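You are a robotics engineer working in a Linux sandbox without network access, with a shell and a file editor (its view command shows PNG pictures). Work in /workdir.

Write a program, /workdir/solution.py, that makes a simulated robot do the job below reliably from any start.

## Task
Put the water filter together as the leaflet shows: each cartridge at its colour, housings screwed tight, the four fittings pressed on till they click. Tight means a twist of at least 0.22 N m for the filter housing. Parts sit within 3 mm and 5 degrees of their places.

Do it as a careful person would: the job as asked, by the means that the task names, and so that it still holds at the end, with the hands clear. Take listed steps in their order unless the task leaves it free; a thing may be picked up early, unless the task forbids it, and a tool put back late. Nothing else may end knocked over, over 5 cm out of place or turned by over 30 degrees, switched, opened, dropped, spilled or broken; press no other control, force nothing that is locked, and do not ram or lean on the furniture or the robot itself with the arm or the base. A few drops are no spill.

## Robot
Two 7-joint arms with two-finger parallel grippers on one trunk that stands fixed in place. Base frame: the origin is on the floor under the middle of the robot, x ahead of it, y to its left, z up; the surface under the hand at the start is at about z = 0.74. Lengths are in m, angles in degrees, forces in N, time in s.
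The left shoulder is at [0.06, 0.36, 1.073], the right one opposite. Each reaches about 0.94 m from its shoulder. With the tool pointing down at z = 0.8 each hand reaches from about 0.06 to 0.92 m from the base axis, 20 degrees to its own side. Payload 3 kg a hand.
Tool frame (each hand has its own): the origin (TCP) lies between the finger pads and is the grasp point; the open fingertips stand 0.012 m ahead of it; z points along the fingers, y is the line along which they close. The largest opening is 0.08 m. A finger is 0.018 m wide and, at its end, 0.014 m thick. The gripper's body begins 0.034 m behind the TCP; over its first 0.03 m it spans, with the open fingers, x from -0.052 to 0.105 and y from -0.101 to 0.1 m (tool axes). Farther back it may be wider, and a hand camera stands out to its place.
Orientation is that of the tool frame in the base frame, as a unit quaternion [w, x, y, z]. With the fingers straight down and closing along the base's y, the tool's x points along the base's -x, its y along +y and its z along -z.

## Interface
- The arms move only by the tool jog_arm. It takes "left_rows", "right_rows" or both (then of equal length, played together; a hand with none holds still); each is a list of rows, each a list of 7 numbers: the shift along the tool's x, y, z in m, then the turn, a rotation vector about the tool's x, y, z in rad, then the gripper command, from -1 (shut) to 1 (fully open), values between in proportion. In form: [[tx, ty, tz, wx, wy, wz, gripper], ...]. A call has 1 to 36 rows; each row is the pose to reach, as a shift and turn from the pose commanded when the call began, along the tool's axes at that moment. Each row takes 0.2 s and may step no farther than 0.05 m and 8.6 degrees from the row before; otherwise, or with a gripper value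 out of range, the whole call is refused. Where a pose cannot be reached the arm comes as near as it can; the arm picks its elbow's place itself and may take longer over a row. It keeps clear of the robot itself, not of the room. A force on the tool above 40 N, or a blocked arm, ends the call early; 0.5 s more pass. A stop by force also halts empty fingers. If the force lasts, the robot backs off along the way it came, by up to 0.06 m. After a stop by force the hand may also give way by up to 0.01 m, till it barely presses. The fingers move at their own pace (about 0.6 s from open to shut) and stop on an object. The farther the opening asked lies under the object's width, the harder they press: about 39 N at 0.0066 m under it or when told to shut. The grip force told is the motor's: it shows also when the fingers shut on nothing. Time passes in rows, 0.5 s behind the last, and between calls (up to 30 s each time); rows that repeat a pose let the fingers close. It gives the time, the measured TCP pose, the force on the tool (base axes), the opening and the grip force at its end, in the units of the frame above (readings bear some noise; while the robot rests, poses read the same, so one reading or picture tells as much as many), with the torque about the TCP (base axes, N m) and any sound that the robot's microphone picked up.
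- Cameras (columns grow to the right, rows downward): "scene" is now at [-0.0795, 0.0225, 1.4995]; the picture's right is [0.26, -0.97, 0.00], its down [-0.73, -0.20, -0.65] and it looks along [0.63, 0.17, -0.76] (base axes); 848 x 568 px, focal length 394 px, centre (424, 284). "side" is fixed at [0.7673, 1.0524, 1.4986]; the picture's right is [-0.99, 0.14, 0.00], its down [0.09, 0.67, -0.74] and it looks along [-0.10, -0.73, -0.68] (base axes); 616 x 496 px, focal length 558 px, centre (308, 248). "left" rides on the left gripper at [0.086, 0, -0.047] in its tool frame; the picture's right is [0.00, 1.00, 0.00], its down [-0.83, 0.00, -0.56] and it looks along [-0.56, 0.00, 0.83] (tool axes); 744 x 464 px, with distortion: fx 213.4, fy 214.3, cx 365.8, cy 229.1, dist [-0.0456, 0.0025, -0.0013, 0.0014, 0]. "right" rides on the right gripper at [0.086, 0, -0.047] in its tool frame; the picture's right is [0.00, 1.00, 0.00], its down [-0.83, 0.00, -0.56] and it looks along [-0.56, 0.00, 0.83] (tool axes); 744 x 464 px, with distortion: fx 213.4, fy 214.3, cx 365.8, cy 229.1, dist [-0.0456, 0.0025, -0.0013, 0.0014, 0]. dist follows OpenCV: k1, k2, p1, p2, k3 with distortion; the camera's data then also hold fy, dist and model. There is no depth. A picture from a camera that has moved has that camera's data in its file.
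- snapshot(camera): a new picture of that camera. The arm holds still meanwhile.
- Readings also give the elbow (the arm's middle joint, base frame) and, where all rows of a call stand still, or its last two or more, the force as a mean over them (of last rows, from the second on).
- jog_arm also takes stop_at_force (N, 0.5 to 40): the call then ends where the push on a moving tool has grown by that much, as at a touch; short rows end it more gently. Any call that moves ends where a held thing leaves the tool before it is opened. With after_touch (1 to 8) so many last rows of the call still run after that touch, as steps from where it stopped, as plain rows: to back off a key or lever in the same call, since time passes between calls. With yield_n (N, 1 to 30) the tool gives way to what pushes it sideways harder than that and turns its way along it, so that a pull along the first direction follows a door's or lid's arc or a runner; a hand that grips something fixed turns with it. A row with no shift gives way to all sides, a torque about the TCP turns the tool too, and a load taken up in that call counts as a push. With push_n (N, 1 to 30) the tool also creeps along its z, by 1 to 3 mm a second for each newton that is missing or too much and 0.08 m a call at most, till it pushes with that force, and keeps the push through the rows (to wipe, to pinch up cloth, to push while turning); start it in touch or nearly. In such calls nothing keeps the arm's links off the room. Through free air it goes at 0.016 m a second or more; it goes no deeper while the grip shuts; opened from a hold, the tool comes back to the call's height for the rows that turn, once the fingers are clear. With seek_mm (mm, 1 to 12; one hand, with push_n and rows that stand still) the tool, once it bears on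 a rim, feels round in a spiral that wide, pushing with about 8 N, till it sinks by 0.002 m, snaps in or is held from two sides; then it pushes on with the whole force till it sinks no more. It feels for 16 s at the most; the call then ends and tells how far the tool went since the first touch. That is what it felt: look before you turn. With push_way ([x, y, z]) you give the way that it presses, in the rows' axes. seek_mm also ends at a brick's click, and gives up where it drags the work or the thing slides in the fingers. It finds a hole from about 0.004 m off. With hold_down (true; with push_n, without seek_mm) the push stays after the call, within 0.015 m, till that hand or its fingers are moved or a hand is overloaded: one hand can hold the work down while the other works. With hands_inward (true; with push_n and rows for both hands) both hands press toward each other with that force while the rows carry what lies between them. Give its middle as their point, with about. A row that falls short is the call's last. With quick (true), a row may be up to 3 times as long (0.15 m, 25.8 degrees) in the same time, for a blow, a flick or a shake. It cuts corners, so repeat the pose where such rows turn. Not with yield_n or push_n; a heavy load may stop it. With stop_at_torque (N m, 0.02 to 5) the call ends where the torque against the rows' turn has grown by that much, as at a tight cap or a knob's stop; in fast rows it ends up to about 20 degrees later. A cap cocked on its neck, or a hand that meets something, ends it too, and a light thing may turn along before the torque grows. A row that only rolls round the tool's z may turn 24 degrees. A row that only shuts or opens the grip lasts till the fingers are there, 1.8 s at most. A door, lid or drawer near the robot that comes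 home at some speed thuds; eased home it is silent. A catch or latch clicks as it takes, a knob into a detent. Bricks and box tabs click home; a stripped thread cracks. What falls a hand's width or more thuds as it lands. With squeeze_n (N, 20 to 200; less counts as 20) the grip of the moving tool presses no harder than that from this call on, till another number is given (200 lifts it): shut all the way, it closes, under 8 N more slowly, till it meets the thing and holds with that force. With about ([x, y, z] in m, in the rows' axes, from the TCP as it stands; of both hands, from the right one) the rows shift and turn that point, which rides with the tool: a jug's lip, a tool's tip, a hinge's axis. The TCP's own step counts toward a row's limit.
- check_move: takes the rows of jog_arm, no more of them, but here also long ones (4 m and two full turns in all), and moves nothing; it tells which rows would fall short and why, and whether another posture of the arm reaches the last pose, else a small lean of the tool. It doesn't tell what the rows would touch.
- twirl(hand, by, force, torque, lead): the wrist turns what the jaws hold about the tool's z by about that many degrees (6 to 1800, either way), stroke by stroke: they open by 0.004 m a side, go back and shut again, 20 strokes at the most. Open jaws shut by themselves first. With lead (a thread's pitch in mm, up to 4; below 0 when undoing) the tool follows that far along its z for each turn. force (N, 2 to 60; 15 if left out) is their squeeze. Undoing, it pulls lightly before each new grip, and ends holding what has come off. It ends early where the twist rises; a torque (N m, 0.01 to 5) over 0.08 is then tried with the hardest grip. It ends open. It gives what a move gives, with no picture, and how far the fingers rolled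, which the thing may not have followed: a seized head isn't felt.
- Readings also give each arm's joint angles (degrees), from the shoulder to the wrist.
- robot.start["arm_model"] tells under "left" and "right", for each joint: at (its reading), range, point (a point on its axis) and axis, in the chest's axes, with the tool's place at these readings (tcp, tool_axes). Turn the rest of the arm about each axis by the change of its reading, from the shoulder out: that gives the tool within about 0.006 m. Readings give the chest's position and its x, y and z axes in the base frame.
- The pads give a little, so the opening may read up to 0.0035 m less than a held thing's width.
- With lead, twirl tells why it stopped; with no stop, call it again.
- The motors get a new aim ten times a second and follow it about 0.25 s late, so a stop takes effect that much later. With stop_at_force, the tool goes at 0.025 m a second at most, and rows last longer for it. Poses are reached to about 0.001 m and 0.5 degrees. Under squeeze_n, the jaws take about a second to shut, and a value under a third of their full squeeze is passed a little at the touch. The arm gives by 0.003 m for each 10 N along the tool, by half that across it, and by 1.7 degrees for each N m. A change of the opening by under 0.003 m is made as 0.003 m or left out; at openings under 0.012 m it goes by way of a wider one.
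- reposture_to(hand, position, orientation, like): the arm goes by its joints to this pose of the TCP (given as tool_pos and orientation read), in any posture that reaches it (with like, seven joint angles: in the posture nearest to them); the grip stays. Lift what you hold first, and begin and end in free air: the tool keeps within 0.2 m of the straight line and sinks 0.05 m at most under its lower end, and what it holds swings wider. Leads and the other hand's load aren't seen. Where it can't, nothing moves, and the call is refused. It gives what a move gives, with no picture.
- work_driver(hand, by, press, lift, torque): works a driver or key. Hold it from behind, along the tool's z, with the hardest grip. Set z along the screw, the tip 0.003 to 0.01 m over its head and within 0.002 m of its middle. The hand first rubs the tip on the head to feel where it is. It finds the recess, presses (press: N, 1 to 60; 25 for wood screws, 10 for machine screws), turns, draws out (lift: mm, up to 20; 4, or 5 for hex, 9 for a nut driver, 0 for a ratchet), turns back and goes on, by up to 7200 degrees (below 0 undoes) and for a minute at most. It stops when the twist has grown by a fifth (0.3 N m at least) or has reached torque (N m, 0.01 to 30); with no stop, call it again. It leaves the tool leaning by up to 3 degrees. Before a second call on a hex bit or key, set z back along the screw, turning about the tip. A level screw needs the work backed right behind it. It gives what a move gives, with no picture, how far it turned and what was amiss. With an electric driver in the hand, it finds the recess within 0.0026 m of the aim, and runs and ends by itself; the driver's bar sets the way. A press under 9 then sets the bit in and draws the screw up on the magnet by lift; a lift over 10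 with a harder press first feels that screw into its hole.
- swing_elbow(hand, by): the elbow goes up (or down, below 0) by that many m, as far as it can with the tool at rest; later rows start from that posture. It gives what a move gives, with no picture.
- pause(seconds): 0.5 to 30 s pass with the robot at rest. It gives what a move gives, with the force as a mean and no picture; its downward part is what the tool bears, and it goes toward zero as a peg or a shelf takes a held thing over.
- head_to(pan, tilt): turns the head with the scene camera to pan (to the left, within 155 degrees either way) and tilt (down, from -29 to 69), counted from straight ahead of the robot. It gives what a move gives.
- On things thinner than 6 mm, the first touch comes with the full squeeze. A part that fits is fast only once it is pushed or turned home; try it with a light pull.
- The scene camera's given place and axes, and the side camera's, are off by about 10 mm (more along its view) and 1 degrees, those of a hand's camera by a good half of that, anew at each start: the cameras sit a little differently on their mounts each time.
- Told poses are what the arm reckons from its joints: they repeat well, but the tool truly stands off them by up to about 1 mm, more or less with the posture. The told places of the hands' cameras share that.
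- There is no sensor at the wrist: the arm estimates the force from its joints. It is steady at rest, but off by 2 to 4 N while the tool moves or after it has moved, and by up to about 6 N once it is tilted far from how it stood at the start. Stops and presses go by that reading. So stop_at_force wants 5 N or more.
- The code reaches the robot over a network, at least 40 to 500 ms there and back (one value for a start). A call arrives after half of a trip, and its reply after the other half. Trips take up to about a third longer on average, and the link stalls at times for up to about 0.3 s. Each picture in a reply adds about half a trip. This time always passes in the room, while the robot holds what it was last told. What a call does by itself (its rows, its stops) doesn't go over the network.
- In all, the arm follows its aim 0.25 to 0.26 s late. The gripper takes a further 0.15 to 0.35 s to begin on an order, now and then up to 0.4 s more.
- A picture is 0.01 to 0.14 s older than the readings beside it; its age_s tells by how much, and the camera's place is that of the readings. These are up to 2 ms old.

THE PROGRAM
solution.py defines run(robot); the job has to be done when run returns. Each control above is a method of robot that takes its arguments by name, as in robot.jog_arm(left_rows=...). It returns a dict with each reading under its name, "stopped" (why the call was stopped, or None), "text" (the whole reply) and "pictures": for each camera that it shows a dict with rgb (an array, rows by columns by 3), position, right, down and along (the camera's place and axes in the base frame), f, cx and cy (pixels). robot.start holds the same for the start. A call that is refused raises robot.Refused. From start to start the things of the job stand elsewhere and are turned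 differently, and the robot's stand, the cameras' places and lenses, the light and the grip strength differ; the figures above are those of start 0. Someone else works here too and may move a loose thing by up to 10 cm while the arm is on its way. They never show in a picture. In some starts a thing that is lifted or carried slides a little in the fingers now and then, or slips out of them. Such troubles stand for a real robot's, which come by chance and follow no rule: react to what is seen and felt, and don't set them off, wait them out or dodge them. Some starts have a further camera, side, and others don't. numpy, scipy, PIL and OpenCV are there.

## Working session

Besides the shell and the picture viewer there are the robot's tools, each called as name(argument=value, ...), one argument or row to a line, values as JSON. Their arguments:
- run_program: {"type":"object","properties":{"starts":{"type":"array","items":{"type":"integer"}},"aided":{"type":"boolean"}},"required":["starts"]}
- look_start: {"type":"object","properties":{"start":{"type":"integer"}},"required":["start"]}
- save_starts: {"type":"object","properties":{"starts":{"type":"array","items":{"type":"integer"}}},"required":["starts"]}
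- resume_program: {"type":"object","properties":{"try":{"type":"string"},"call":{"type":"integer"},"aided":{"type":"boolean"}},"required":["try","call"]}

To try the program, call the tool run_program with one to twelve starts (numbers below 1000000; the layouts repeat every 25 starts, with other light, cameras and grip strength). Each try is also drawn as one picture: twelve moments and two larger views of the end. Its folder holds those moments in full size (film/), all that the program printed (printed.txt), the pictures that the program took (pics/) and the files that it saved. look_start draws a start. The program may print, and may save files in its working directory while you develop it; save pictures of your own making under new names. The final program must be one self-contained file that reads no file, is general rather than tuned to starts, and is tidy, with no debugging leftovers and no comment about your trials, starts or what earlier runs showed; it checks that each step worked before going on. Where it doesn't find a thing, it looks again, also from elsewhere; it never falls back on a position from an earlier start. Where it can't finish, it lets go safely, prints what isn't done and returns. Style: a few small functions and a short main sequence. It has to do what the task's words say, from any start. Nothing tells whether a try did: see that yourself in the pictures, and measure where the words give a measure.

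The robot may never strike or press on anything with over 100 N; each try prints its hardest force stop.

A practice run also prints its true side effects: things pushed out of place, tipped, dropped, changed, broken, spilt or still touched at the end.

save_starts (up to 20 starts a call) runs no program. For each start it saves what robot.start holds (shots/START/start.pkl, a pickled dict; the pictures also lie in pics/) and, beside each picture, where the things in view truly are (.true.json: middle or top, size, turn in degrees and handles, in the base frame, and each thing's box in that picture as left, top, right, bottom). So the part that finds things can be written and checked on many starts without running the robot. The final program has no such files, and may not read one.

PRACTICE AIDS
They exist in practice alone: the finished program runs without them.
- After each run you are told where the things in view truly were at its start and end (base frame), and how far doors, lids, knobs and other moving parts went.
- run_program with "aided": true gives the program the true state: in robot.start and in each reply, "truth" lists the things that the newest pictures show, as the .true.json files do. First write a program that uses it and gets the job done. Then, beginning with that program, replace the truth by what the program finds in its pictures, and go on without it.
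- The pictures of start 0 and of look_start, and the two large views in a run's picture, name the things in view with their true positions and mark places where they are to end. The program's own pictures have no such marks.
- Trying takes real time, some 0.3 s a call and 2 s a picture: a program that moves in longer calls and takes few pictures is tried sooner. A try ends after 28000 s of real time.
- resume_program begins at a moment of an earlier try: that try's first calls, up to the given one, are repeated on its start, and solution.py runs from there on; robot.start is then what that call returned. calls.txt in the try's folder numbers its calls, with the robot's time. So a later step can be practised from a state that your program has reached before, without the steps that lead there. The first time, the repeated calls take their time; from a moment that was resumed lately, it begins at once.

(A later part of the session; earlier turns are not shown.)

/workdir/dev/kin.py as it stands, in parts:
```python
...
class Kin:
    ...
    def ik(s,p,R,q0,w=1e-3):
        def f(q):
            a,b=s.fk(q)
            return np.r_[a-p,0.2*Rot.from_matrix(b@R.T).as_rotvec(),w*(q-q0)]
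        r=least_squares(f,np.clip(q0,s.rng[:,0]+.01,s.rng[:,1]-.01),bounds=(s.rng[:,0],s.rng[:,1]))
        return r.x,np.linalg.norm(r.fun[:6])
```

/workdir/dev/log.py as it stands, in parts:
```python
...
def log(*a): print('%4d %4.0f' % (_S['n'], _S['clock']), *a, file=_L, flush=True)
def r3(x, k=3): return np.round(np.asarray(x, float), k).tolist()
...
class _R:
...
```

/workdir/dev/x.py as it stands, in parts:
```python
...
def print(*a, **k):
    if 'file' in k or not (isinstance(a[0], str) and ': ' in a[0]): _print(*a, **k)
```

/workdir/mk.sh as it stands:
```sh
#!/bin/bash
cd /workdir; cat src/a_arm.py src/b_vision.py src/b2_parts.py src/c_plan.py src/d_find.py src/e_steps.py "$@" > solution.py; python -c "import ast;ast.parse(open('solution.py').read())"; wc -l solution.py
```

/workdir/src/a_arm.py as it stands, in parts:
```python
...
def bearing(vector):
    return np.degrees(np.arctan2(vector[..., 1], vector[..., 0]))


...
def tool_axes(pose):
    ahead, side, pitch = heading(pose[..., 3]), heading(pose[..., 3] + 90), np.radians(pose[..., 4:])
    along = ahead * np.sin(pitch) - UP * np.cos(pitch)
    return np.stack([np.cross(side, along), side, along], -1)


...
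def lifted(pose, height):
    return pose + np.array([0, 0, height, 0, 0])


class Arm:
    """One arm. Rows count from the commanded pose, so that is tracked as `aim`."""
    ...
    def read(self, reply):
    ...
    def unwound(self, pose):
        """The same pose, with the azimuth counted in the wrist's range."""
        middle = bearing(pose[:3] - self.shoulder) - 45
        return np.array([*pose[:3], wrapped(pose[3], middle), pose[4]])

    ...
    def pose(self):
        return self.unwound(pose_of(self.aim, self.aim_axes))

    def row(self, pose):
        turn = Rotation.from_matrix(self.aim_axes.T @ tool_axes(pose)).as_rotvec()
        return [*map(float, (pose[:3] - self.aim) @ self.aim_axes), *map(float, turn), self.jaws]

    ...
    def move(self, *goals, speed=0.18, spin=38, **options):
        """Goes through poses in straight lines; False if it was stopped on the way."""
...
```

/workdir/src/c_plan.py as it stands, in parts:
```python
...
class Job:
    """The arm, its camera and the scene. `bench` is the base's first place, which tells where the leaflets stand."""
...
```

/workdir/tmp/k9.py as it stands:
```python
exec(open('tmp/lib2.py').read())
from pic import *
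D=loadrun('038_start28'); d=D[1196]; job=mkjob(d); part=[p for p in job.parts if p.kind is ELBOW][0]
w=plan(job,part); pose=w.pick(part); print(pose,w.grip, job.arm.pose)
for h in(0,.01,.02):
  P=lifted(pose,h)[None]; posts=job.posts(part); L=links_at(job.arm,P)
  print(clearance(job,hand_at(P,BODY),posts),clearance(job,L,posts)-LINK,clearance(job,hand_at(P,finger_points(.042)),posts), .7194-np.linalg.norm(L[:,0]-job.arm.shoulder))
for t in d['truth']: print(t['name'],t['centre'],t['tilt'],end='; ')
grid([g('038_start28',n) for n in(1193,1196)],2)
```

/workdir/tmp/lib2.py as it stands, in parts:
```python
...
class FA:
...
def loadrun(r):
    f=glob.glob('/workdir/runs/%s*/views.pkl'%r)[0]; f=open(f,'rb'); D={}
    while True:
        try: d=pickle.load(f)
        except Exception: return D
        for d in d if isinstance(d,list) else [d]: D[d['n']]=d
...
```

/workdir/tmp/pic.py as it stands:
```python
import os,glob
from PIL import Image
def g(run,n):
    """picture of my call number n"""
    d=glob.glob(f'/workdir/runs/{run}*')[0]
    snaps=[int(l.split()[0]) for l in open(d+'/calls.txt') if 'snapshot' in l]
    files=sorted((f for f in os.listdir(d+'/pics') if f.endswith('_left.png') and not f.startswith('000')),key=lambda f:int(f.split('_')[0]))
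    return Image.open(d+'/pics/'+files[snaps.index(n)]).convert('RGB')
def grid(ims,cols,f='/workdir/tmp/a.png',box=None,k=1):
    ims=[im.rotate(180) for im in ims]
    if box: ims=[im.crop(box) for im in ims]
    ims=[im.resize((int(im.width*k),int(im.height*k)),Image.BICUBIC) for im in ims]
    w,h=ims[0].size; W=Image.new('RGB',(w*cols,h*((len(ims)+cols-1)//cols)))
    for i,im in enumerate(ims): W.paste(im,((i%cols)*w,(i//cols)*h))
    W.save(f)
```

View /workdir/tmp/a.png

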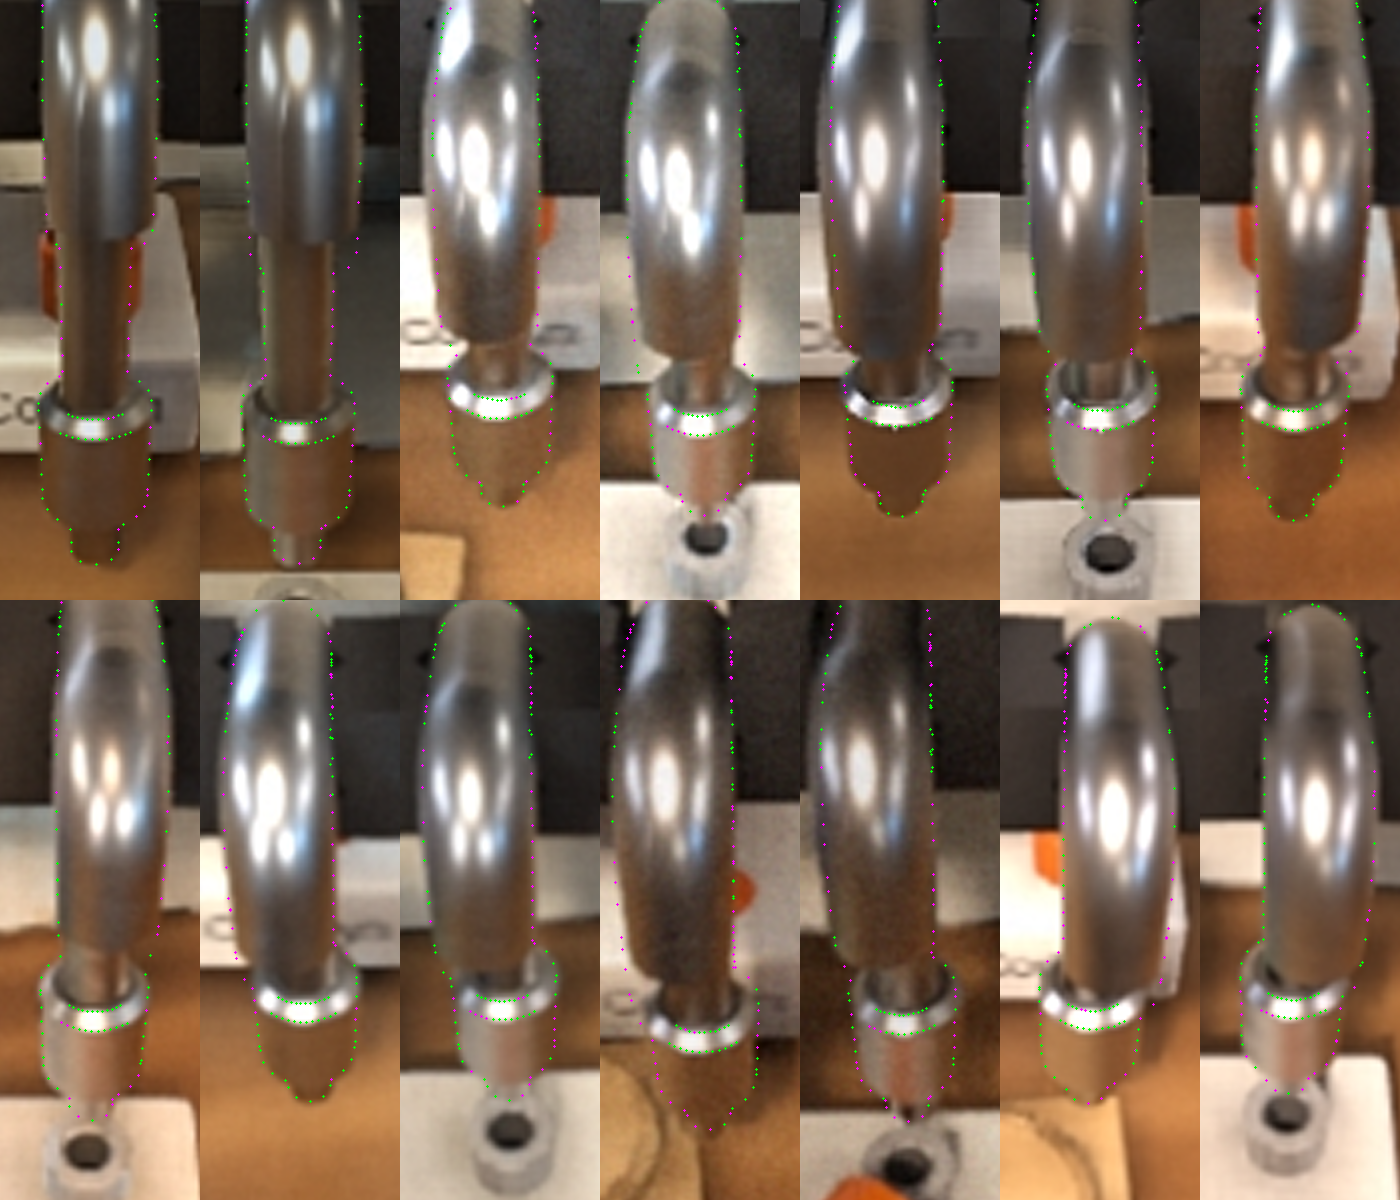

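```bash
cd /workdir; sed -i "s/^from pic import \*/exec(open('tmp\/pic.py').read())/" tmp/k9.py; python tmp/k9.py
```

```text
[   0.7309    0.5748    0.779  -149.4968   20.    ] [90.     20.      0.0055  0.      0.031   0.0281] [   0.7294    0.5706    0.8943 -133.687    19.1299]
[0.0203] [0.0311] [0.0077] 0.025074610182072132
[0.022] [0.0379] [0.0146] 0.026011709136181116
[0.022] [0.0452] [0.0238] 0.026805758735962137
filter base [0.62, 0.298, 0.765] 0; housing seal [0.623, 0.301, 0.776] 0; sediment cartridge [0.618, 1.455, 0.019] 90; housing seal [0.69, 0.357, 0.776] 0; carbon cartridge [0.623, 0.301, 0.819] 0; housing seal [0.556, 0.243, 0.776] 0; mineral cartridge [0.556, 0.244, 0.819] 0; filter housing [0.69, 0.357, 0.832] 0; filter housing [0.556, 0.243, 0.832] 0; filter housing [0.623, 0.3, 0.832] 0; spout [0.791, 0.673, 0.801] 5; tap knob [0.702, 0.532, 0.758] 0; inlet elbow [0.731, 0.575, 0.766] 0; drain stopper [0.727, 0.421, 0.788] 0; fittings board [0.752, 0.594, 0.751] 0; seal board [0.59, 0.405, 0.749] 0; 
```

View /workdir/tmp/a.png

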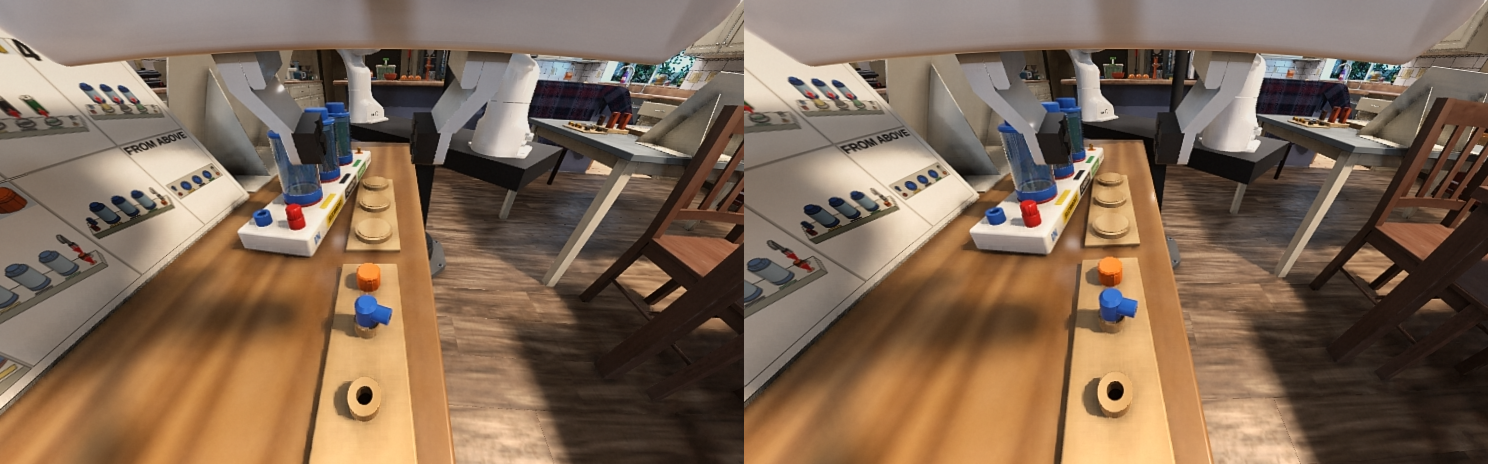

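```bash
cd /workdir; cat dev/kin.py; python - <<'E'
import pickle,glob
s=pickle.load(open(glob.glob('shots/0/start.pkl')[0],'rb'))
m=s['arm_model']['left']
print(m if not isinstance(m,dict) else {k:v for k,v in m.items()})
print([k for k in s])
E
cat tmp/plan3.py tmp/pall.sh
```

```text
import numpy as np, pickle
from scipy.spatial.transform import Rotation as Rot
from scipy.optimize import least_squares
class Kin:
    def __init__(s,start,hand):
        m=start['arm_model'][hand]
        s.at=np.radians(m['at']); s.rng=np.radians(m['range'])
        c=np.array(start['chest position'])
        s.pt=np.array(m['point'])+c; s.ax=np.array(m['axis']); s.ax/=np.linalg.norm(s.ax,axis=1)[:,None]
        s.tcp=np.array(m['tcp'])+c; s.R0=Rot.from_matrix(np.array(m['tool_axes']).T).as_matrix()
    def fk(s,q,full=False):
        R=np.eye(3); t=np.zeros(3); P=[];A=[]
        for i in range(7):
            P.append(R@s.pt[i]+t); A.append(R@s.ax[i])
            Ri=Rot.from_rotvec(s.ax[i]*(q[i]-s.at[i])).as_matrix()
            t=t+R@(s.pt[i]-Ri@s.pt[i]); R=R@Ri
        if full: return R@s.tcp+t,R@s.R0,np.array(P),np.array(A)
        return R@s.tcp+t,R@s.R0
    def ik(s,p,R,q0,w=1e-3):
        def f(q):
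            a,b=s.fk(q)
            return np.r_[a-p,0.2*Rot.from_matrix(b@R.T).as_rotvec(),w*(q-q0)]
        r=least_squares(f,np.clip(q0,s.rng[:,0]+.01,s.rng[:,1]-.01),bounds=(s.rng[:,0],s.rng[:,1]))
        return r.x,np.linalg.norm(r.fun[:6])
{'at': [-31.32, -23.11, 2.33, 154.97, 1.26, 48.12, -29.98], 'range': [[-164.0, 164.0], [-99.0, 99.0], [-164.0, 164.0], [6.0, 174.0], [-164.0, 164.0], [-33.0, 179.0], [-209.0, 119.0]], 'point': [[0.06, 0.36, 0.0], [0.06, 0.36, 0.0], [-0.0459, 0.2955, 0.2906], [0.0206, 0.3321, 0.323], [0.3168, 0.5011, 0.1281], [0.3168, 0.5011, 0.1281], [0.393, 0.5451, 0.0211]], 'axis': [[0.0, 0.0, -1.0], [-0.5199, 0.8543, 0.0], [0.3352, 0.204, -0.9198], [-0.4875, 0.873, 0.0159], [-0.6449, -0.3723, 0.6675], [-0.5003, 0.8658, -0.0004], [-0.0003, 0.0003, 1.0]], 'slides': [False, False, False, False, False, False, False], 'tcp': [0.393, 0.545, -0.0789], 'tool_axes': [[-1.0, -0.0007, -0.0003], [-0.0007, 1.0, -0.0003], [0.0003, -0.0003, -1.0]]}
['stopped', 'text', 'clock', 'left_tool_pos', 'left_orientation', 'left_ft_force', 'left_ft_torque', 'left_gripper_width', 'left_finger_force', 'left_joint angles', 'left_elbow', 'right_tool_pos', 'right_orientation', 'right_ft_force', 'right_ft_torque', 'right_gripper_width', 'right_finger_force', 'right_joint angles', 'right_elbow', 'chest position', 'chest axes', 'head pan, tilt', 'pictures', 'arm_model']
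exec(open('/workdir/tmp/lib2.py').read())
def setpose(job,pose): job.arm.position=job.arm.aim=pose[:3]; job.arm.axes=job.arm.aim_axes=tool_axes(pose)
def route(job,goal):
    start,goal=job.arm.pose,job.arm.unwound(goal)
    det=[start[:2] + 0.1 * heading(job.bench[3] + turn)[:2] for turn in range(0, 181, 30)]
    way,_=min([course(job,start,goal)]+[course(job,start,goal,b) for b in det],key=lambda p:p[1]); setpose(job,goal)
    low=(way[:,None,:3]+(job.load.origin+job.load.part.kind.cloud(np.zeros(6))@job.load.axes.T)@tool_axes(way).swapaxes(1,2))[...,2].min(1)-.74
    return '%.2f/%.2f'%(low.mean(),low.max())
for s in map(int,sys.argv[1:]):
    job=layout(s); t0=time.time(); out=[]
    for part in in_order(job):
        kind,seat=part.kind,part.seat
        for _ in range(4):
            try: way=plan(job,part)
            except Trouble: out.append(kind.name+' NO ROOM'); break
            pk=way.pick(part); job.load=Load(part,*in_hand(way.grip),way.grip[5]); part.touched=True; job.arm.width=way.grip[5]; pt=job.load.pose_for(way.put(job,part))
            c=[pose_costs(job,p[None],part,way.grip[5]+w)[0] for p,w in((pk,kind.play),(pt,RELEASE))]
            setpose(job,lifted(pk,.02)); r=''
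            if way.spot is None and kind is not SEAL:
                porch=pt+[*(.1-seat[1])*heading(job.base[3]+90),0,0]; porch[2]=safe_heights(job,porch[None])[0]; r=route(job,porch)
            r+=' '+route(job,lifted(pt,kind.entry+.014))
            out.append('%s p%.0f az %.0f>%.0f c %.0f,%.0f %s%s'%(kind.name[:6],pk[4],wrapped(pk[3]-job.base[3]),wrapped(pt[3]-job.base[3]),*c,r,'' if way.spot is None else ' STAGE')); job.load=None
            if way.spot is None: break
            part.place=kind.spun(way.put(job,part),0)
        part.fitted=True
        if kind is HOUSING and not seat[0]: job.base=job.base+[*.026*heading(bearing(job.arm.shoulder-job.base[:3])),0,0,0]
    print('==',s,'%.0fs'%(time.time()-t0),' | '.join(out[int(os.environ.get('F',0)):]),flush=True)
cd /workdir; (python tmp/plan3.py $(seq 0 12) > tmp/p1.txt &  python tmp/plan3.py $(seq 13 24) > tmp/p2.txt; wait); cat tmp/p1.txt tmp/p2.txt > tmp/p.txt; python - <<'E'
import re
for l in open('/workdir/tmp/p.txt'):
    P=l.split('|'); o=' |'.join(p.strip() for p in P if 'NO ROOM' in p or ('seal' not in p and max(map(float,re.search(r' c ([\w.]+),([\w.]+)',p).groups()))>=9) or ('STAGE' in p and 'elbow' not in p))
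    if o or l.count('STAGE')!=1: print(l[:5],o,l.count('STAGE'))
E
```

```bash
cd /workdir; cat > tmp/k10.py <<'E'
exec(open('tmp/lib2.py').read()); exec(open('dev/kin.py').read())
s=pickle.load(open('shots/0/start.pkl','rb')); K=Kin(s,'left')
D=loadrun('038_start28'); q=K.at.copy()
def go(a,b,q):
    for t in np.linspace(0,1,12): p=a+t*(b-a); q,e=K.ik(p[:3],tool_axes(p),q)
    return q,e
a=np.array([.393,.545,.994,0,0]); 
for b in ([.73,.57,.89,50,15],[.7294,.5706,.8943,-133.7,19.1],[.7309,.5748,.889,-149.5,20],[.7309,.5748,.779,-149.5,20]):
    b=np.array(b); q,e=go(a,b,q); a=b; print(np.degrees(q).round(0),e)
E
python tmp/k10.py; sed -n '1186,1197p' runs/038_start28/calls.txt | cut -c1-200
```

```text
[-14.  34.  -3. 102. -12.  33.  44.] 1.6453426248095265e-06
[ -45.   59.   44.   65.  -27.   85. -140.] 3.825044838450912e-06
[ -42.   63.   43.   57.  -31.   91. -155.] 4.027945794563488e-07
[ -40.   72.   40.   56.  -34.   83. -156.] 2.3372606172304513e-07
1186 1871.3 s jog_arm
1187 1872.5 s jog_arm
1188 1873.9 s jog_arm
1189 1876.0 s jog_arm
1190 1880.5 s jog_arm
1191 1881.7 s jog_arm
1192 1882.4 s jog_arm
1193 1882.5 s snapshot
1194 1883.4 s jog_arm
1195 1884.1 s jog_arm
1196 1884.2 s snapshot
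1197 1885.1 s jog_arm
```

```bash
cd /workdir; cat > dev/x4.py <<'E'

def run(robot):
    robot = _R(robot); other, job = Arm(robot, "right"), Job(robot); arm = job.arm
    other.move(lifted(other.pose, 0.08)); other.move(np.array([0.35, -0.4, 1.15, 0, 0]))
    def J(): return r3(_S['last']['left_joint angles'], 0)
    def goto(p):
        p = np.array(p, float); arm.move(p, spin=40)
        miss = np.abs(arm.pose - arm.unwound(p)).max() > 1.5 or np.linalg.norm(arm.position - p[:3]) > .003
        log(r3(p, 2), J(), *(['SHORT', r3(arm.pose, 3), [l for l in _S['last']['text'].splitlines() if ':' not in l[:26]][:3]] if miss else []))
        return not miss
    for p in ([.6, .5, 1, 0, 0], [.76, .61, .95, 50, 15], [.73, .57, .95, 30, 15], [.73, .575, .95, -149.5, 20]): goto(p)
    print(_S['last']['text'])
    p = np.array([.73, .575, .93, -160, 20]); print(robot.check_move(left_rows=[arm.row(p)])['text'])
    for xy in ([.73, .575], [.55, .3], [.4, .15], [.8, .45]):
        b = bearing(np.array(xy) - [.06, .36])
        for pitch in (0, 20, 40, -20, -40):
            goto([*xy, 1.0, b - 45, 0]); goto([*xy, 1.0, b - 45, pitch])
            for sign in (-1, 1):
                for roll in (60, 90, 120, 150):
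                    if not goto([*xy, 1.0, b - 45 + sign * roll, pitch]): break
                goto([*xy, 1.0, b - 45, pitch])
E
./mk.sh dev/log.py dev/x4.py
```

```text
1483 solution.py
```

run_program(
  starts=[28],
  aided=true,
)

```text
start 28: the program crashed; ended at 216 s after 102 calls; force stops 0; side effects: none; picture: runs/039_start28/film.png
truly, at the start (base frame, m): filter base middle [0.657, 0.292, 0.765], turned -137.0 degrees; housing seal middle [0.641, 0.465, 0.758], turned -129.0 degrees; sediment cartridge middle [0.825, 0.506, 0.785], turned -142.0 degrees; housing seal middle [0.591, 0.402, 0.758], turned -129.0 degrees; carbon cartridge middle [0.894, 0.563, 0.785], turned -148.0 degrees; housing seal middle [0.542, 0.34, 0.758], turned -129.0 degrees; mineral cartridge middle [0.942, 0.522, 0.785], turned -149.0 degrees; filter housing middle [0.513, 0.091, 0.794], turned -153.0 degrees; filter housing middle [0.424, 0.155, 0.794], turned -162.0 degrees; filter housing middle [0.441, 0.004, 0.794], turned -133.0 degrees; spout middle [0.792, 0.672, 0.801], turned -130.0 degrees; tap knob middle [0.702, 0.533, 0.758], turned -130.0 degrees; inlet elbow middle [0.764, 0.617, 0.766], turned -130.0 degrees; drain stopper middle [0.734, 0.571, 0.762], turned -130.0 degrees; feeder leaflet middle [0.651, -0.015, 0.873], turned 45.0 degrees; feeder flower middle [0.742, -0.163, 0.763], turned 45.0 degrees
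truly, at the end (base frame, m): filter base middle [0.657, 0.292, 0.765], turned -137.0 degrees; housing seal middle [0.641, 0.465, 0.758], turned -129.0 degrees; sediment cartridge middle [0.825, 0.506, 0.785], turned -142.0 degrees; housing seal middle [0.591, 0.402, 0.758], turned -129.0 degrees; carbon cartridge middle [0.894, 0.563, 0.785], turned -148.0 degrees; housing seal middle [0.542, 0.34, 0.758], turned -129.0 degrees; mineral cartridge middle [0.942, 0.522, 0.785], turned -149.0 degrees; filter housing middle [0.513, 0.091, 0.794], turned -153.0 degrees; filter housing middle [0.424, 0.155, 0.794], turned -162.0 degrees; filter housing middle [0.441, 0.004, 0.794], turned -133.0 degrees; spout middle [0.792, 0.672, 0.801], turned -130.0 degrees; tap knob middle [0.702, 0.533, 0.758], turned -130.0 degrees; inlet elbow middle [0.764, 0.617, 0.766], turned -130.0 degrees; drain stopper middle [0.734, 0.571, 0.762], turned -130.0 degrees; seal board middle [0.592, 0.402, 0.749], turned -128.0 degrees; feeder leaflet middle [0.651, -0.015, 0.873], turned 45.0 degrees
clock: 17.4
left_tool_pos: [0.7303, 0.575, 0.9498]
left_orientation: [0.045, 0.951, 0.258, -0.166]
left_ft_force: [0.5, -0.6, -1.3]
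left_ft_torque: [-0.19, 0.08, 0.02]
left_gripper_width: 0.08
left_finger_force: 0.1
left_joint angles: [-32.3, 53.7, 25.0, 55.3, -14.2, 93.5, -161.5]
left_elbow: [0.331, 0.49, 1.1998]
right_tool_pos: [0.3507, -0.4003, 1.1499]
right_orientation: [-0.001, 0.001, 1.0, 0.0]
right_ft_force: [-1.9, 1.4, 0.2]
right_ft_torque: [-0.21, -0.18, -0.13]
right_gripper_width: 0.08
right_finger_force: 0.0
right_joint angles: [13.3, -51.7, -15.6, 148.9, -12.2, 81.9, 5.3]
right_elbow: [-0.128, -0.427, 1.331]
left joints allow a turn about the tool's z of: [50.0, -290.0]
chest position: [-0.0002, -0.0002, 1.0731]
chest axes: [[1.0, 0.0, 0.0], [0.0, 1.0, 0.0], [0.0, 0.0, 1.0]]
head pan, tilt: [17.1, 45.2]
every row is in reach
Traceback (most recent call last):
  File "solution.py", line 1483, in run
    goto([*xy, 1.0, b - 45, pitch])
    ~~~~^^^^^^^^^^^^^^^^^^^^^^^^^^^
  File "solution.py", line 1469, in goto
    p = np.array(p, float); arm.move(p, spin=40)
                            ~~~~~~~~^^^^^^^^^^^^
  File "solution.py", line 1446, in _move2
    a = arm.pose; r = _move(arm, *g, **k)
                      ~~~~~^^^^^^^^^^^^^^
  File "solution.py", line 118, in move
    self.play(poses[:count], **options)
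    ~~~~~~~~~^^^^^^^^^^^^^^^^^^^^^^^^^^
  File "solution.py", line 101, in play
    raise Trouble(refusal) from None
<run_path>.Trouble: row 1 steps farther than a row can; nothing moved
```

```bash
cd /workdir; sed -E 's/, / /g; s/\.0([] ])/\1/g; s/ +/ /g' runs/039*/log.txt | cut -c1-210
```

```text
 3 7 [0.6 0.5 1 0 0] [-8 6 -6 122 1 52 -15]
 4 10 [0.76 0.61 0.95 50 15] [-5 36 -16 90 2 42 31]
 5 11 [0.73 0.57 0.95 30 15] [-7 28 -10 103 2 35 13]
 7 17 [0.73 0.57 0.95 -149.5 20] [-32 54 25 55 -14 94 -162]
 9 22 [0.73 0.57 1 -27.21 0] [-22 31 6 84 -3 64 -43]
 10 23 [0.73 0.57 1 -27.21 0] [-22 31 6 84 -3 64 -43]
 11 25 [0.73 0.57 1 -87.21 0] [-29 32 15 84 -9 65 -100]
 12 27 [0.73 0.57 1 -117.21 0] [-33 33 20 84 -11 65 -129]
 13 28 [0.73 0.57 1 -147.21 0] [-36 33 24 84 -14 65 -157]
 14 30 [0.73 0.57 1 -177.21 0] [-42 35 31 84 -18 66 -185]
 15 34 [0.73 0.57 1 -27.21 0] [-23 31 6 85 -3 64 -43]
 16 37 [0.73 0.57 1 32.79 0] [-15 31 -4 85 2 64 14]
 17 38 [0.73 0.57 1 62.79 0] [-11 32 -8 84 5 64 42]
 18 40 [0.73 0.57 1 92.79 0] [-8 32 -13 84 8 65 70]
 19 41 [0.73 0.57 1 122.79 0] [-4 33 -18 84 10 65 99]
 20 46 [0.73 0.57 1 -27.21 0] [-22 31 5 85 -3 64 -44]
 21 47 [0.73 0.57 1 -27.21 0] [-22 31 5 85 -3 64 -44]
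 22 48 [0.73 0.57 1 -27.21 20] [-33 25 14 100 13 43 -56]
 23 51 [0.73 0.57 1 -87.21 20] [-39 38 23 77 5 73 -109]
 24 52 [0.73 0.57 1 -117.21 20] [-37 46 25 62 -4 88 -133]
 25 54 [0.73 0.57 1 -147.21 20] [-32 54 26 48 -14 101 -160]
 26 55 [0.73 0.57 1 -177.21 20] [-29 53 26 48 -23 102 -186]
 27 60 [0.73 0.57 1 -27.21 20] [-32 25 13 100 13 43 -56]
 28 62 [0.73 0.57 1 32.79 20] [-9 23 -9 105 -4 33 19]
 29 64 [0.73 0.57 1 62.79 20] [1 26 -19 100 -10 42 54]
 30 66 [0.73 0.57 1 92.79 20] [5 31 -23 90 -10 57 83]
 31 67 [0.73 0.57 1 122.79 20] [6 39 -27 77 -3 73 108]
 32 72 [0.73 0.57 1 -27.21 20] [-32 25 14 100 13 43 -56]
 33 73 [0.73 0.57 1 -27.21 0] [-23 32 7 84 -4 65 -43]
 34 75 [0.73 0.57 1 -27.21 40] [-46 24 27 108 41 29 -83]
 35 77 [0.73 0.57 1 -87.21 40] [-46 47 29 68 17 84 -113]
 36 79 [0.73 0.57 1 -117.21 40] [-35 67 29 29 6 112 -124] SHORT [0.73 0.575 1 -112.905 39.953] ['left hand out of reach approached as far as the arm can: row 4 (row 4: the arm is stretched; short by 0.001 m and
 37 82 [0.73 0.57 1 -27.21 40] [-49 25 32 110 38 24 -77] SHORT [0.729 0.575 1 -22.766 40.224] ["left joints allow a turn about the tool's z of: [190 -200]"]
 38 84 [0.73 0.57 1 32.79 40] [21 27 -39 117 17 4 8]
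 39 86 [0.73 0.57 1 62.79 40] [44 46 -66 110 19 24 43]
 40 87 [0.73 0.57 1 92.79 40] [44 60 -72 94 20 53 71]
 41 89 [0.73 0.57 1 122.79 40] [30 67 -71 68 21 85 95]
 42 93 [0.73 0.57 1 -27.21 40] [-52 26 35 108 36 27 -80]
 43 95 [0.73 0.57 1 -27.21 0] [-27 32 12 84 -7 65 -41]
 44 97 [0.73 0.57 1 -27.21 -20] [-18 44 7 62 -17 90 -37]
 45 99 [0.73 0.57 1 -87.21 -20] [-24 30 13 89 -30 62 -86]
 46 100 [0.73 0.57 1 -117.21 -20] [-31 26 18 99 -31 47 -113]
 47 102 [0.73 0.57 1 -147.21 -20] [-41 25 26 104 -26 36 -147]
 48 104 [0.73 0.57 1 -177.21 -20] [-55 28 40 104 -21 35 -183]
 49 108 [0.73 0.57 1 -27.21 -20] [-17 44 6 62 -17 90 -38]
 50 110 [0.73 0.57 1 32.79 -20] [-20 50 2 50 4 99 14]
 51 112 [0.73 0.57 1 62.79 -20] [-21 44 -0 62 13 89 39]
 52 114 [0.73 0.57 1 92.79 -20] [-20 36 -4 77 22 75 63]
 53 115 [0.73 0.57 1 122.79 -20] [-16 30 -8 89 27 61 87]
 54 120 [0.73 0.57 1 -27.21 -20] [-18 44 6 62 -17 90 -38]
 55 121 [0.73 0.57 1 -27.21 0] [-27 32 11 84 -6 65 -41]
 56 123 [0.73 0.57 1 -27.21 -40] [-12 64 2 28 -23 113 -42] SHORT [0.73 0.575 1 -27.126 -36.206] ['left hand out of reach approached as far as the arm can: row 5 (row 5: the arm is stretched; short by 0 m and 7 
 57 125 [0.73 0.57 1 -87.21 -40] [-19 29 10 94 -50 61 -69]
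 58 127 [0.73 0.57 1 -117.21 -40] [-24 23 11 106 -61 37 -86]
 59 128 [0.73 0.57 1 -147.21 -40] [-35 22 14 112 -60 12 -114]
 60 130 [0.73 0.57 1 -177.21 -40] [-67 33 48 114 -43 7 -168]
 61 135 [0.73 0.57 1 -27.21 -40] [-7 65 -6 28 -25 114 -52] SHORT [0.729 0.574 0.999 -36.102 -40] ['left hand out of reach approached as far as the arm can: row 19 (row 19: the arm is stretched; short by 0.001 m
 62 136 [0.73 0.57 1 32.79 -40] [-7 68 -6 23 -24 116 -52] SHORT [0.728 0.574 1 -35.691 -39.929] ['left hand out of reach approached as far as the arm can: row 1 (row 1: the arm is stretched; short by 0.001 m an
 63 136 [0.73 0.57 1 -27.21 -40] [-7 67 -7 25 -24 115 -51] SHORT [0.728 0.573 0.998 -35.222 -39.803] ['left hand out of reach approached as far as the arm can: row 1 (row 1: the arm is stretched; short by 0.002
 64 139 [0.55 0.3 1 -51.98 0] [-5 -4 12 135 1 50 -46]
 65 140 [0.55 0.3 1 -51.98 0] [-5 -4 12 134 1 50 -46]
 66 143 [0.55 0.3 1 -111.98 0] [-3 -4 10 135 1 49 -106]
 67 144 [0.55 0.3 1 -141.98 0] [-1 -4 8 135 1 49 -135]
 68 146 [0.55 0.3 1 -171.98 0] [-0 -4 7 134 1 50 -166]
 69 147 [0.55 0.3 1 -201.98 0] [1 -4 6 134 0 50 -195]
 70 152 [0.55 0.3 1 -51.98 0] [-3 -4 10 135 1 49 -46]
 71 154 [0.55 0.3 1 8.02 0] [-5 -4 12 134 1 50 14]
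 72 156 [0.55 0.3 1 38.02 0] [-6 -4 12 134 1 50 44]
 73 157 [0.55 0.3 1 68.02 0] [-6 -4 13 134 1 50 74]
 74 159 [0.55 0.3 1 98.02 0] [-7 -4 14 134 1 50 104]
 75 164 [0.55 0.3 1 -51.98 0] [-1 -4 8 135 1 49 -46]
 76 164 [0.55 0.3 1 -51.98 0] [-1 -4 8 135 0 49 -45]
 77 166 [0.55 0.3 1 -51.98 20] [1 -8 4 144 28 34 -69]
 78 168 [0.55 0.3 1 -111.98 20] [2 -0 -1 129 22 60 -123]
 79 170 [0.55 0.3 1 -141.98 20] [3 4 -0 123 14 70 -146]
 80 171 [0.55 0.3 1 -171.98 20] [4 7 2 118 4 74 -168]
 81 173 [0.55 0.3 1 -201.98 20] [5 7 4 118 -5 75 -191]
 82 177 [0.55 0.3 1 -51.98 20] [1 -8 4 144 28 34 -70]
 83 180 [0.55 0.3 1 8.02 20] [-20 -11 28 148 -1 23 17]
 84 181 [0.55 0.3 1 38.02 20] [-30 -11 39 144 -15 32 60]
 85 183 [0.55 0.3 1 68.02 20] [-34 -7 46 138 -20 46 94]
 86 185 [0.55 0.3 1 98.02 20] [-74 -5 86 130 -16 58 119]
 87 189 [0.55 0.3 1 -51.98 20] [-9 -9 14 143 30 35 -71]
 88 191 [0.55 0.3 1 -51.98 0] [-12 -4 19 134 2 50 -46]
 89 192 [0.55 0.3 1 -51.98 40] [-3 -9 7 146 68 32 -105]
 90 195 [0.55 0.3 1 -111.98 40] [-7 6 1 123 36 75 -134]
 91 196 [0.55 0.3 1 -141.98 40] [-6 15 4 110 22 90 -151]
 92 198 [0.55 0.3 1 -171.98 40] [-3 20 7 102 6 98 -168]
 93 199 [0.55 0.3 1 -201.98 40] [0 20 11 101 -10 99 -188]
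 94 204 [0.55 0.3 1 -51.98 40] [-4 -9 8 146 68 33 -105]
 95 206 [0.55 0.3 1 8.02 40] [5 0 20 140 101 -21 -75]
 96 208 [0.55 0.3 1 38.02 40] [76 22 -55 120 146 -33 -89]
 97 209 [0.55 0.3 1 68.02 40] [82 30 -67 117 164 -33 -102] SHORT [0.55 0.3 1 55.318 40.198] ['left hand out of reach approached as far as the arm can: row 1 (row 1: joint 5 6 at its end (1 is at the shoulder); 
 98 212 [0.55 0.3 1 -51.98 40] [150 2 -137 132 155 -11 -148] SHORT [0.55 0.3 1 -28.435 40.046] ["left hand out of reach approached as far as the arm can: row 7 (row 7: the arm can't take that pose from this pos
 99 213 [0.55 0.3 1 -51.98 0] [152 0 -140 129 163 -13 -159] SHORT [0.55 0.3 1 -28.793 19.261] ['left hand out of reach approached as far as the arm can: row 1 (row 1: joint 1 5 at its end (1 is at the shoulder)
 100 215 [0.55 0.3 1 -51.98 -20] [134 -14 -122 117 164 -32 -174] SHORT [0.55 0.3 1 -33.692 2.113] ['left hand out of reach approached as far as the arm can: row 4 (row 4: joint 5 6 at its end (1 is at the shoul
 101 216 [0.55 0.3 1 -111.98 -20] [134 -14 -122 117 164 -32 -175] SHORT [0.55 0.3 1 -63.926 2.208] ['left hand out of reach approached as far as the arm can: row 1 (row 1: joint 5 6 at its end (1 is at the shou
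```

```bash
cd /workdir; python - <<'E'
exec(open('tmp/lib2.py').read())
D=loadrun('038_start28')
P=[FA(d).pose.round(4).tolist() for n,d in D.items() if 1100<n<1200]
for p in P[-8:]: print(p)
open('dev/x4.py','w').write('''
def run(robot):
    robot = _R(robot); other, job = Arm(robot, "right"), Job(robot); arm = job.arm
    other.move(lifted(other.pose, 0.08)); other.move(np.array([0.35, -0.4, 1.15, 0, 0]))
    def J(): return r3(_S['last']['left_joint angles'], 0)
    def goto(p):
        p = np.array(p, float); p[2] = max(p[2], .89)
        arm.move(np.r_[arm.pose[:2], .93, arm.pose[3:]], np.r_[p[:2], .93, p[3:]], p)
        log(r3(p, 2), J(), [l for l in _S['last']['text'].splitlines() if 'reach' in l])
    for p in %r: goto(p)
    for p in ([.7337,.57,.89,30,15],): goto(p)
    arm.move(np.array([.7294,.5706,.8943,-133.7,19.1]), np.array([.7309,.5748,.895,-149.5,20])); log(J(), [l for l in _S['last']['text'].splitlines() if 'reach' in l])
'''%P[:-2])
E
./mk.sh dev/log.py dev/x4.py; grep -c . runs/038_start28/printed.txt; cat runs/038_start28/printed.txt | head
```

```text
[0.677, 0.4783, 0.806, -120.1275, 29.9654]
[0.7261, 0.4206, 0.8328, -119.8547, 30.0168]
[0.6733, 0.4358, 0.9238, -50.0544, 0.2077]
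[0.7642, 0.6159, 0.8885, 50.341, 14.8473]
[0.7629, 0.6156, 0.8239, 49.3401, 14.8648]
[0.7308, 0.5743, 0.8075, 30.0439, 15.1959]
[0.7289, 0.5708, 0.9026, -129.9642, 19.1228]
[0.7294, 0.5706, 0.8943, -133.687, 19.1299]
1474 solution.py
6
seal the seal could not be fitted
seal the seal could not be fitted
yellow cartridge the yellow cartridge could not be fitted
elbow the elbow could not be fitted
spout the spout could not be fitted
fitted 8
```

run_program(
  starts=[28],
  aided=true,
)

```text
start 28: the program ran to its end; ended at 59 s after 24 calls; force stops 0; side effects: none; picture: runs/040_start28/film.png
truly, at the start (base frame, m): filter base middle [0.657, 0.292, 0.765], turned -137.0 degrees; housing seal middle [0.641, 0.465, 0.758], turned -129.0 degrees; sediment cartridge middle [0.825, 0.506, 0.785], turned -142.0 degrees; housing seal middle [0.591, 0.402, 0.758], turned -129.0 degrees; carbon cartridge middle [0.894, 0.563, 0.785], turned -148.0 degrees; housing seal middle [0.542, 0.34, 0.758], turned -129.0 degrees; mineral cartridge middle [0.942, 0.522, 0.785], turned -149.0 degrees; filter housing middle [0.513, 0.091, 0.794], turned -153.0 degrees; filter housing middle [0.424, 0.155, 0.794], turned -162.0 degrees; filter housing middle [0.441, 0.004, 0.794], turned -133.0 degrees; spout middle [0.792, 0.672, 0.801], turned -130.0 degrees; tap knob middle [0.702, 0.533, 0.758], turned -130.0 degrees; inlet elbow middle [0.764, 0.617, 0.766], turned -130.0 degrees; drain stopper middle [0.734, 0.571, 0.762], turned -130.0 degrees; feeder leaflet middle [0.651, -0.015, 0.873], turned 45.0 degrees; feeder flower middle [0.742, -0.163, 0.763], turned 45.0 degrees
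truly, at the end (base frame, m): filter base middle [0.657, 0.292, 0.765], turned -137.0 degrees; housing seal middle [0.641, 0.465, 0.758], turned -129.0 degrees; sediment cartridge middle [0.825, 0.506, 0.785], turned -142.0 degrees; housing seal middle [0.591, 0.402, 0.758], turned -129.0 degrees; carbon cartridge middle [0.894, 0.563, 0.785], turned -148.0 degrees; housing seal middle [0.542, 0.34, 0.758], turned -129.0 degrees; mineral cartridge middle [0.942, 0.522, 0.785], turned -149.0 degrees; filter housing middle [0.513, 0.091, 0.794], turned -153.0 degrees; filter housing middle [0.424, 0.155, 0.794], turned -162.0 degrees; filter housing middle [0.441, 0.004, 0.794], turned -133.0 degrees; spout middle [0.792, 0.672, 0.801], turned -130.0 degrees; tap knob middle [0.702, 0.533, 0.758], turned -130.0 degrees; inlet elbow middle [0.764, 0.617, 0.766], turned -130.0 degrees; drain stopper middle [0.734, 0.571, 0.762], turned -130.0 degrees; fittings board middle [0.753, 0.594, 0.751], turned -130.0 degrees; seal board middle [0.592, 0.402, 0.749], turned -128.0 degrees
```

```bash
cd /workdir; sed -E 's/, / /g; s/\.0([] ])/\1/g; s/ +/ /g' runs/040*/log.txt | cut -c1-250 | tail -8
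```

```text
 16 39 [0.68 0.48 0.89 -120.13 29.97] [-30 40 17 88 10 75 -140] []
 17 40 [0.73 0.42 0.89 -119.85 30.02] [-24 47 18 77 10 77 -133] []
 18 44 [0.67 0.44 0.92 -50.05 0.21] [-7 22 -0 112 0 46 -57] []
 19 48 [0.76 0.62 0.89 50.34 14.85] [-1 44 -22 88 10 38 27] []
 20 50 [0.76 0.62 0.89 49.34 14.86] [-1 43 -21 89 11 37 26] []
 21 51 [0.73 0.57 0.89 30.04 15.2] [-3 35 -16 103 10 29 8] []
 22 53 [0.73 0.57 0.89 30 15] [-3 35 -15 103 10 29 8] []
 24 59 [-32 56 23 58 -14 88 -162] []
```

```bash
cd /workdir; cat > dev/x4.py <<'E'

def run(robot):
    robot = _R(robot); arm = Arm(robot, "left"); arm.jaws = arm.width / .04 - 1
    print([l for l in robot.start['text'].splitlines() if not l.startswith(('right', 'chest', 'head'))])
    for p in ([.7309, .5748, .9, -149.5, 20], [.7309, .5748, .83, -149.5, 20]):
        arm.move(np.array(p))
        print([l for l in _S['last']['text'].splitlines() if l.startswith(('left_j', 'left_t', 'left_e', 'left h', 'left j'))])
E
./mk.sh dev/log.py dev/x4.py
```

```text
1469 solution.py
```

resume_program(
  try="038_start28",
  call=1191,
  aided=true,
)

```text
start 28: the program ran to its end; ended at 1883 s after 2 calls; force stops 1, the hardest at 48 N; side effects: wf sediment on the floor; picture: runs/041_start28/film.png
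truly, at the start (base frame, m): filter base middle [0.657, 0.292, 0.765], turned -137.0 degrees; housing seal middle [0.641, 0.465, 0.758], turned -129.0 degrees; sediment cartridge middle [0.825, 0.506, 0.785], turned -142.0 degrees; housing seal middle [0.591, 0.402, 0.758], turned -129.0 degrees; carbon cartridge middle [0.894, 0.563, 0.785], turned -148.0 degrees; housing seal middle [0.542, 0.34, 0.758], turned -129.0 degrees; mineral cartridge middle [0.942, 0.522, 0.785], turned -149.0 degrees; filter housing middle [0.513, 0.091, 0.794], turned -153.0 degrees; filter housing middle [0.424, 0.155, 0.794], turned -162.0 degrees; filter housing middle [0.441, 0.004, 0.794], turned -133.0 degrees; spout middle [0.792, 0.672, 0.801], turned -130.0 degrees; tap knob middle [0.702, 0.533, 0.758], turned -130.0 degrees; inlet elbow middle [0.764, 0.617, 0.766], turned -130.0 degrees; drain stopper middle [0.734, 0.571, 0.762], turned -130.0 degrees; feeder leaflet middle [0.651, -0.015, 0.873], turned 45.0 degrees; feeder flower middle [0.742, -0.163, 0.763], turned 45.0 degrees
truly, at the end (base frame, m): filter base middle [0.62, 0.298, 0.765], turned -140.0 degrees; housing seal middle [0.623, 0.301, 0.776], turned -171.0 degrees; sediment cartridge middle [0.618, 1.455, 0.019], turned 18.0 degrees; housing seal middle [0.69, 0.357, 0.776], turned -157.0 degrees; carbon cartridge middle [0.623, 0.301, 0.819], turned 164.0 degrees; housing seal middle [0.556, 0.243, 0.776], turned -137.0 degrees; mineral cartridge middle [0.556, 0.244, 0.819], turned 171.0 degrees; filter housing middle [0.69, 0.357, 0.832], turned 42.0 degrees; filter housing middle [0.556, 0.243, 0.832], turned 27.0 degrees; filter housing middle [0.623, 0.3, 0.832], turned 173.0 degrees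; spout middle [0.791, 0.673, 0.801], turned -129.0 degrees; tap knob middle [0.702, 0.532, 0.758], turned -129.0 degrees; inlet elbow middle [0.731, 0.575, 0.766], turned -151.0 degrees; drain stopper middle [0.727, 0.421, 0.788], turned 121.0 degrees; fittings board middle [0.752, 0.594, 0.751], turned -129.0 degrees; seal board middle [0.59, 0.405, 0.749], turned -130.0 degrees
['clock: 1881.7', 'left_tool_pos: [0.7291, 0.5727, 0.9039]', 'left_orientation: [0.072, 0.885, 0.435, -0.149]', 'left_ft_force: [1.3, 0.1, -1.3]', 'left_ft_torque: [-0.18, 0.16, 0.07]', 'left_gripper_width: 0.0422', 'left_finger_force: 0.1', 'left_joint angles: [-163.8, -83.2, 92.0, 61.7, 85.3, 110.5, -172.8]', 'left_elbow: [0.3851, 0.3519, 1.1079]', 'left hand out of reach, approached as far as the arm can: row 3 (row 3: joint 1 at its end (1 is at the shoulder); short by 0.002 m and 8.0 degrees)', "left joints allow a turn about the tool's z of: [30.0, -290.0]", 'stops so far: 1, the hardest at 48 N']
['left_tool_pos: [0.7288, 0.5717, 0.9037]', 'left_joint angles: [-163.6, -83.2, 91.9, 61.7, 84.9, 110.6, -174.2]', 'left_elbow: [0.3849, 0.351, 1.108]', 'left hand out of reach, approached as far as the arm can: row 1 (row 1: joint 1 at its end (1 is at the shoulder); short by 0.002 m and 6.0 degrees)', "left joints allow a turn about the tool's z of: [30.0, -290.0]"]
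['left_tool_pos: [0.7292, 0.5707, 0.8955]', 'left_joint angles: [-163.6, -83.8, 92.2, 61.3, 84.8, 110.1, -175.9]', 'left_elbow: [0.385, 0.351, 1.1038]', 'left hand out of reach, approached as far as the arm can: row 1 (row 1: joint 1 at its end (1 is at the shoulder); short by 0.017 m and 4.0 degrees)', "left joints allow a turn about the tool's z of: [30.0, -290.0]"]
```

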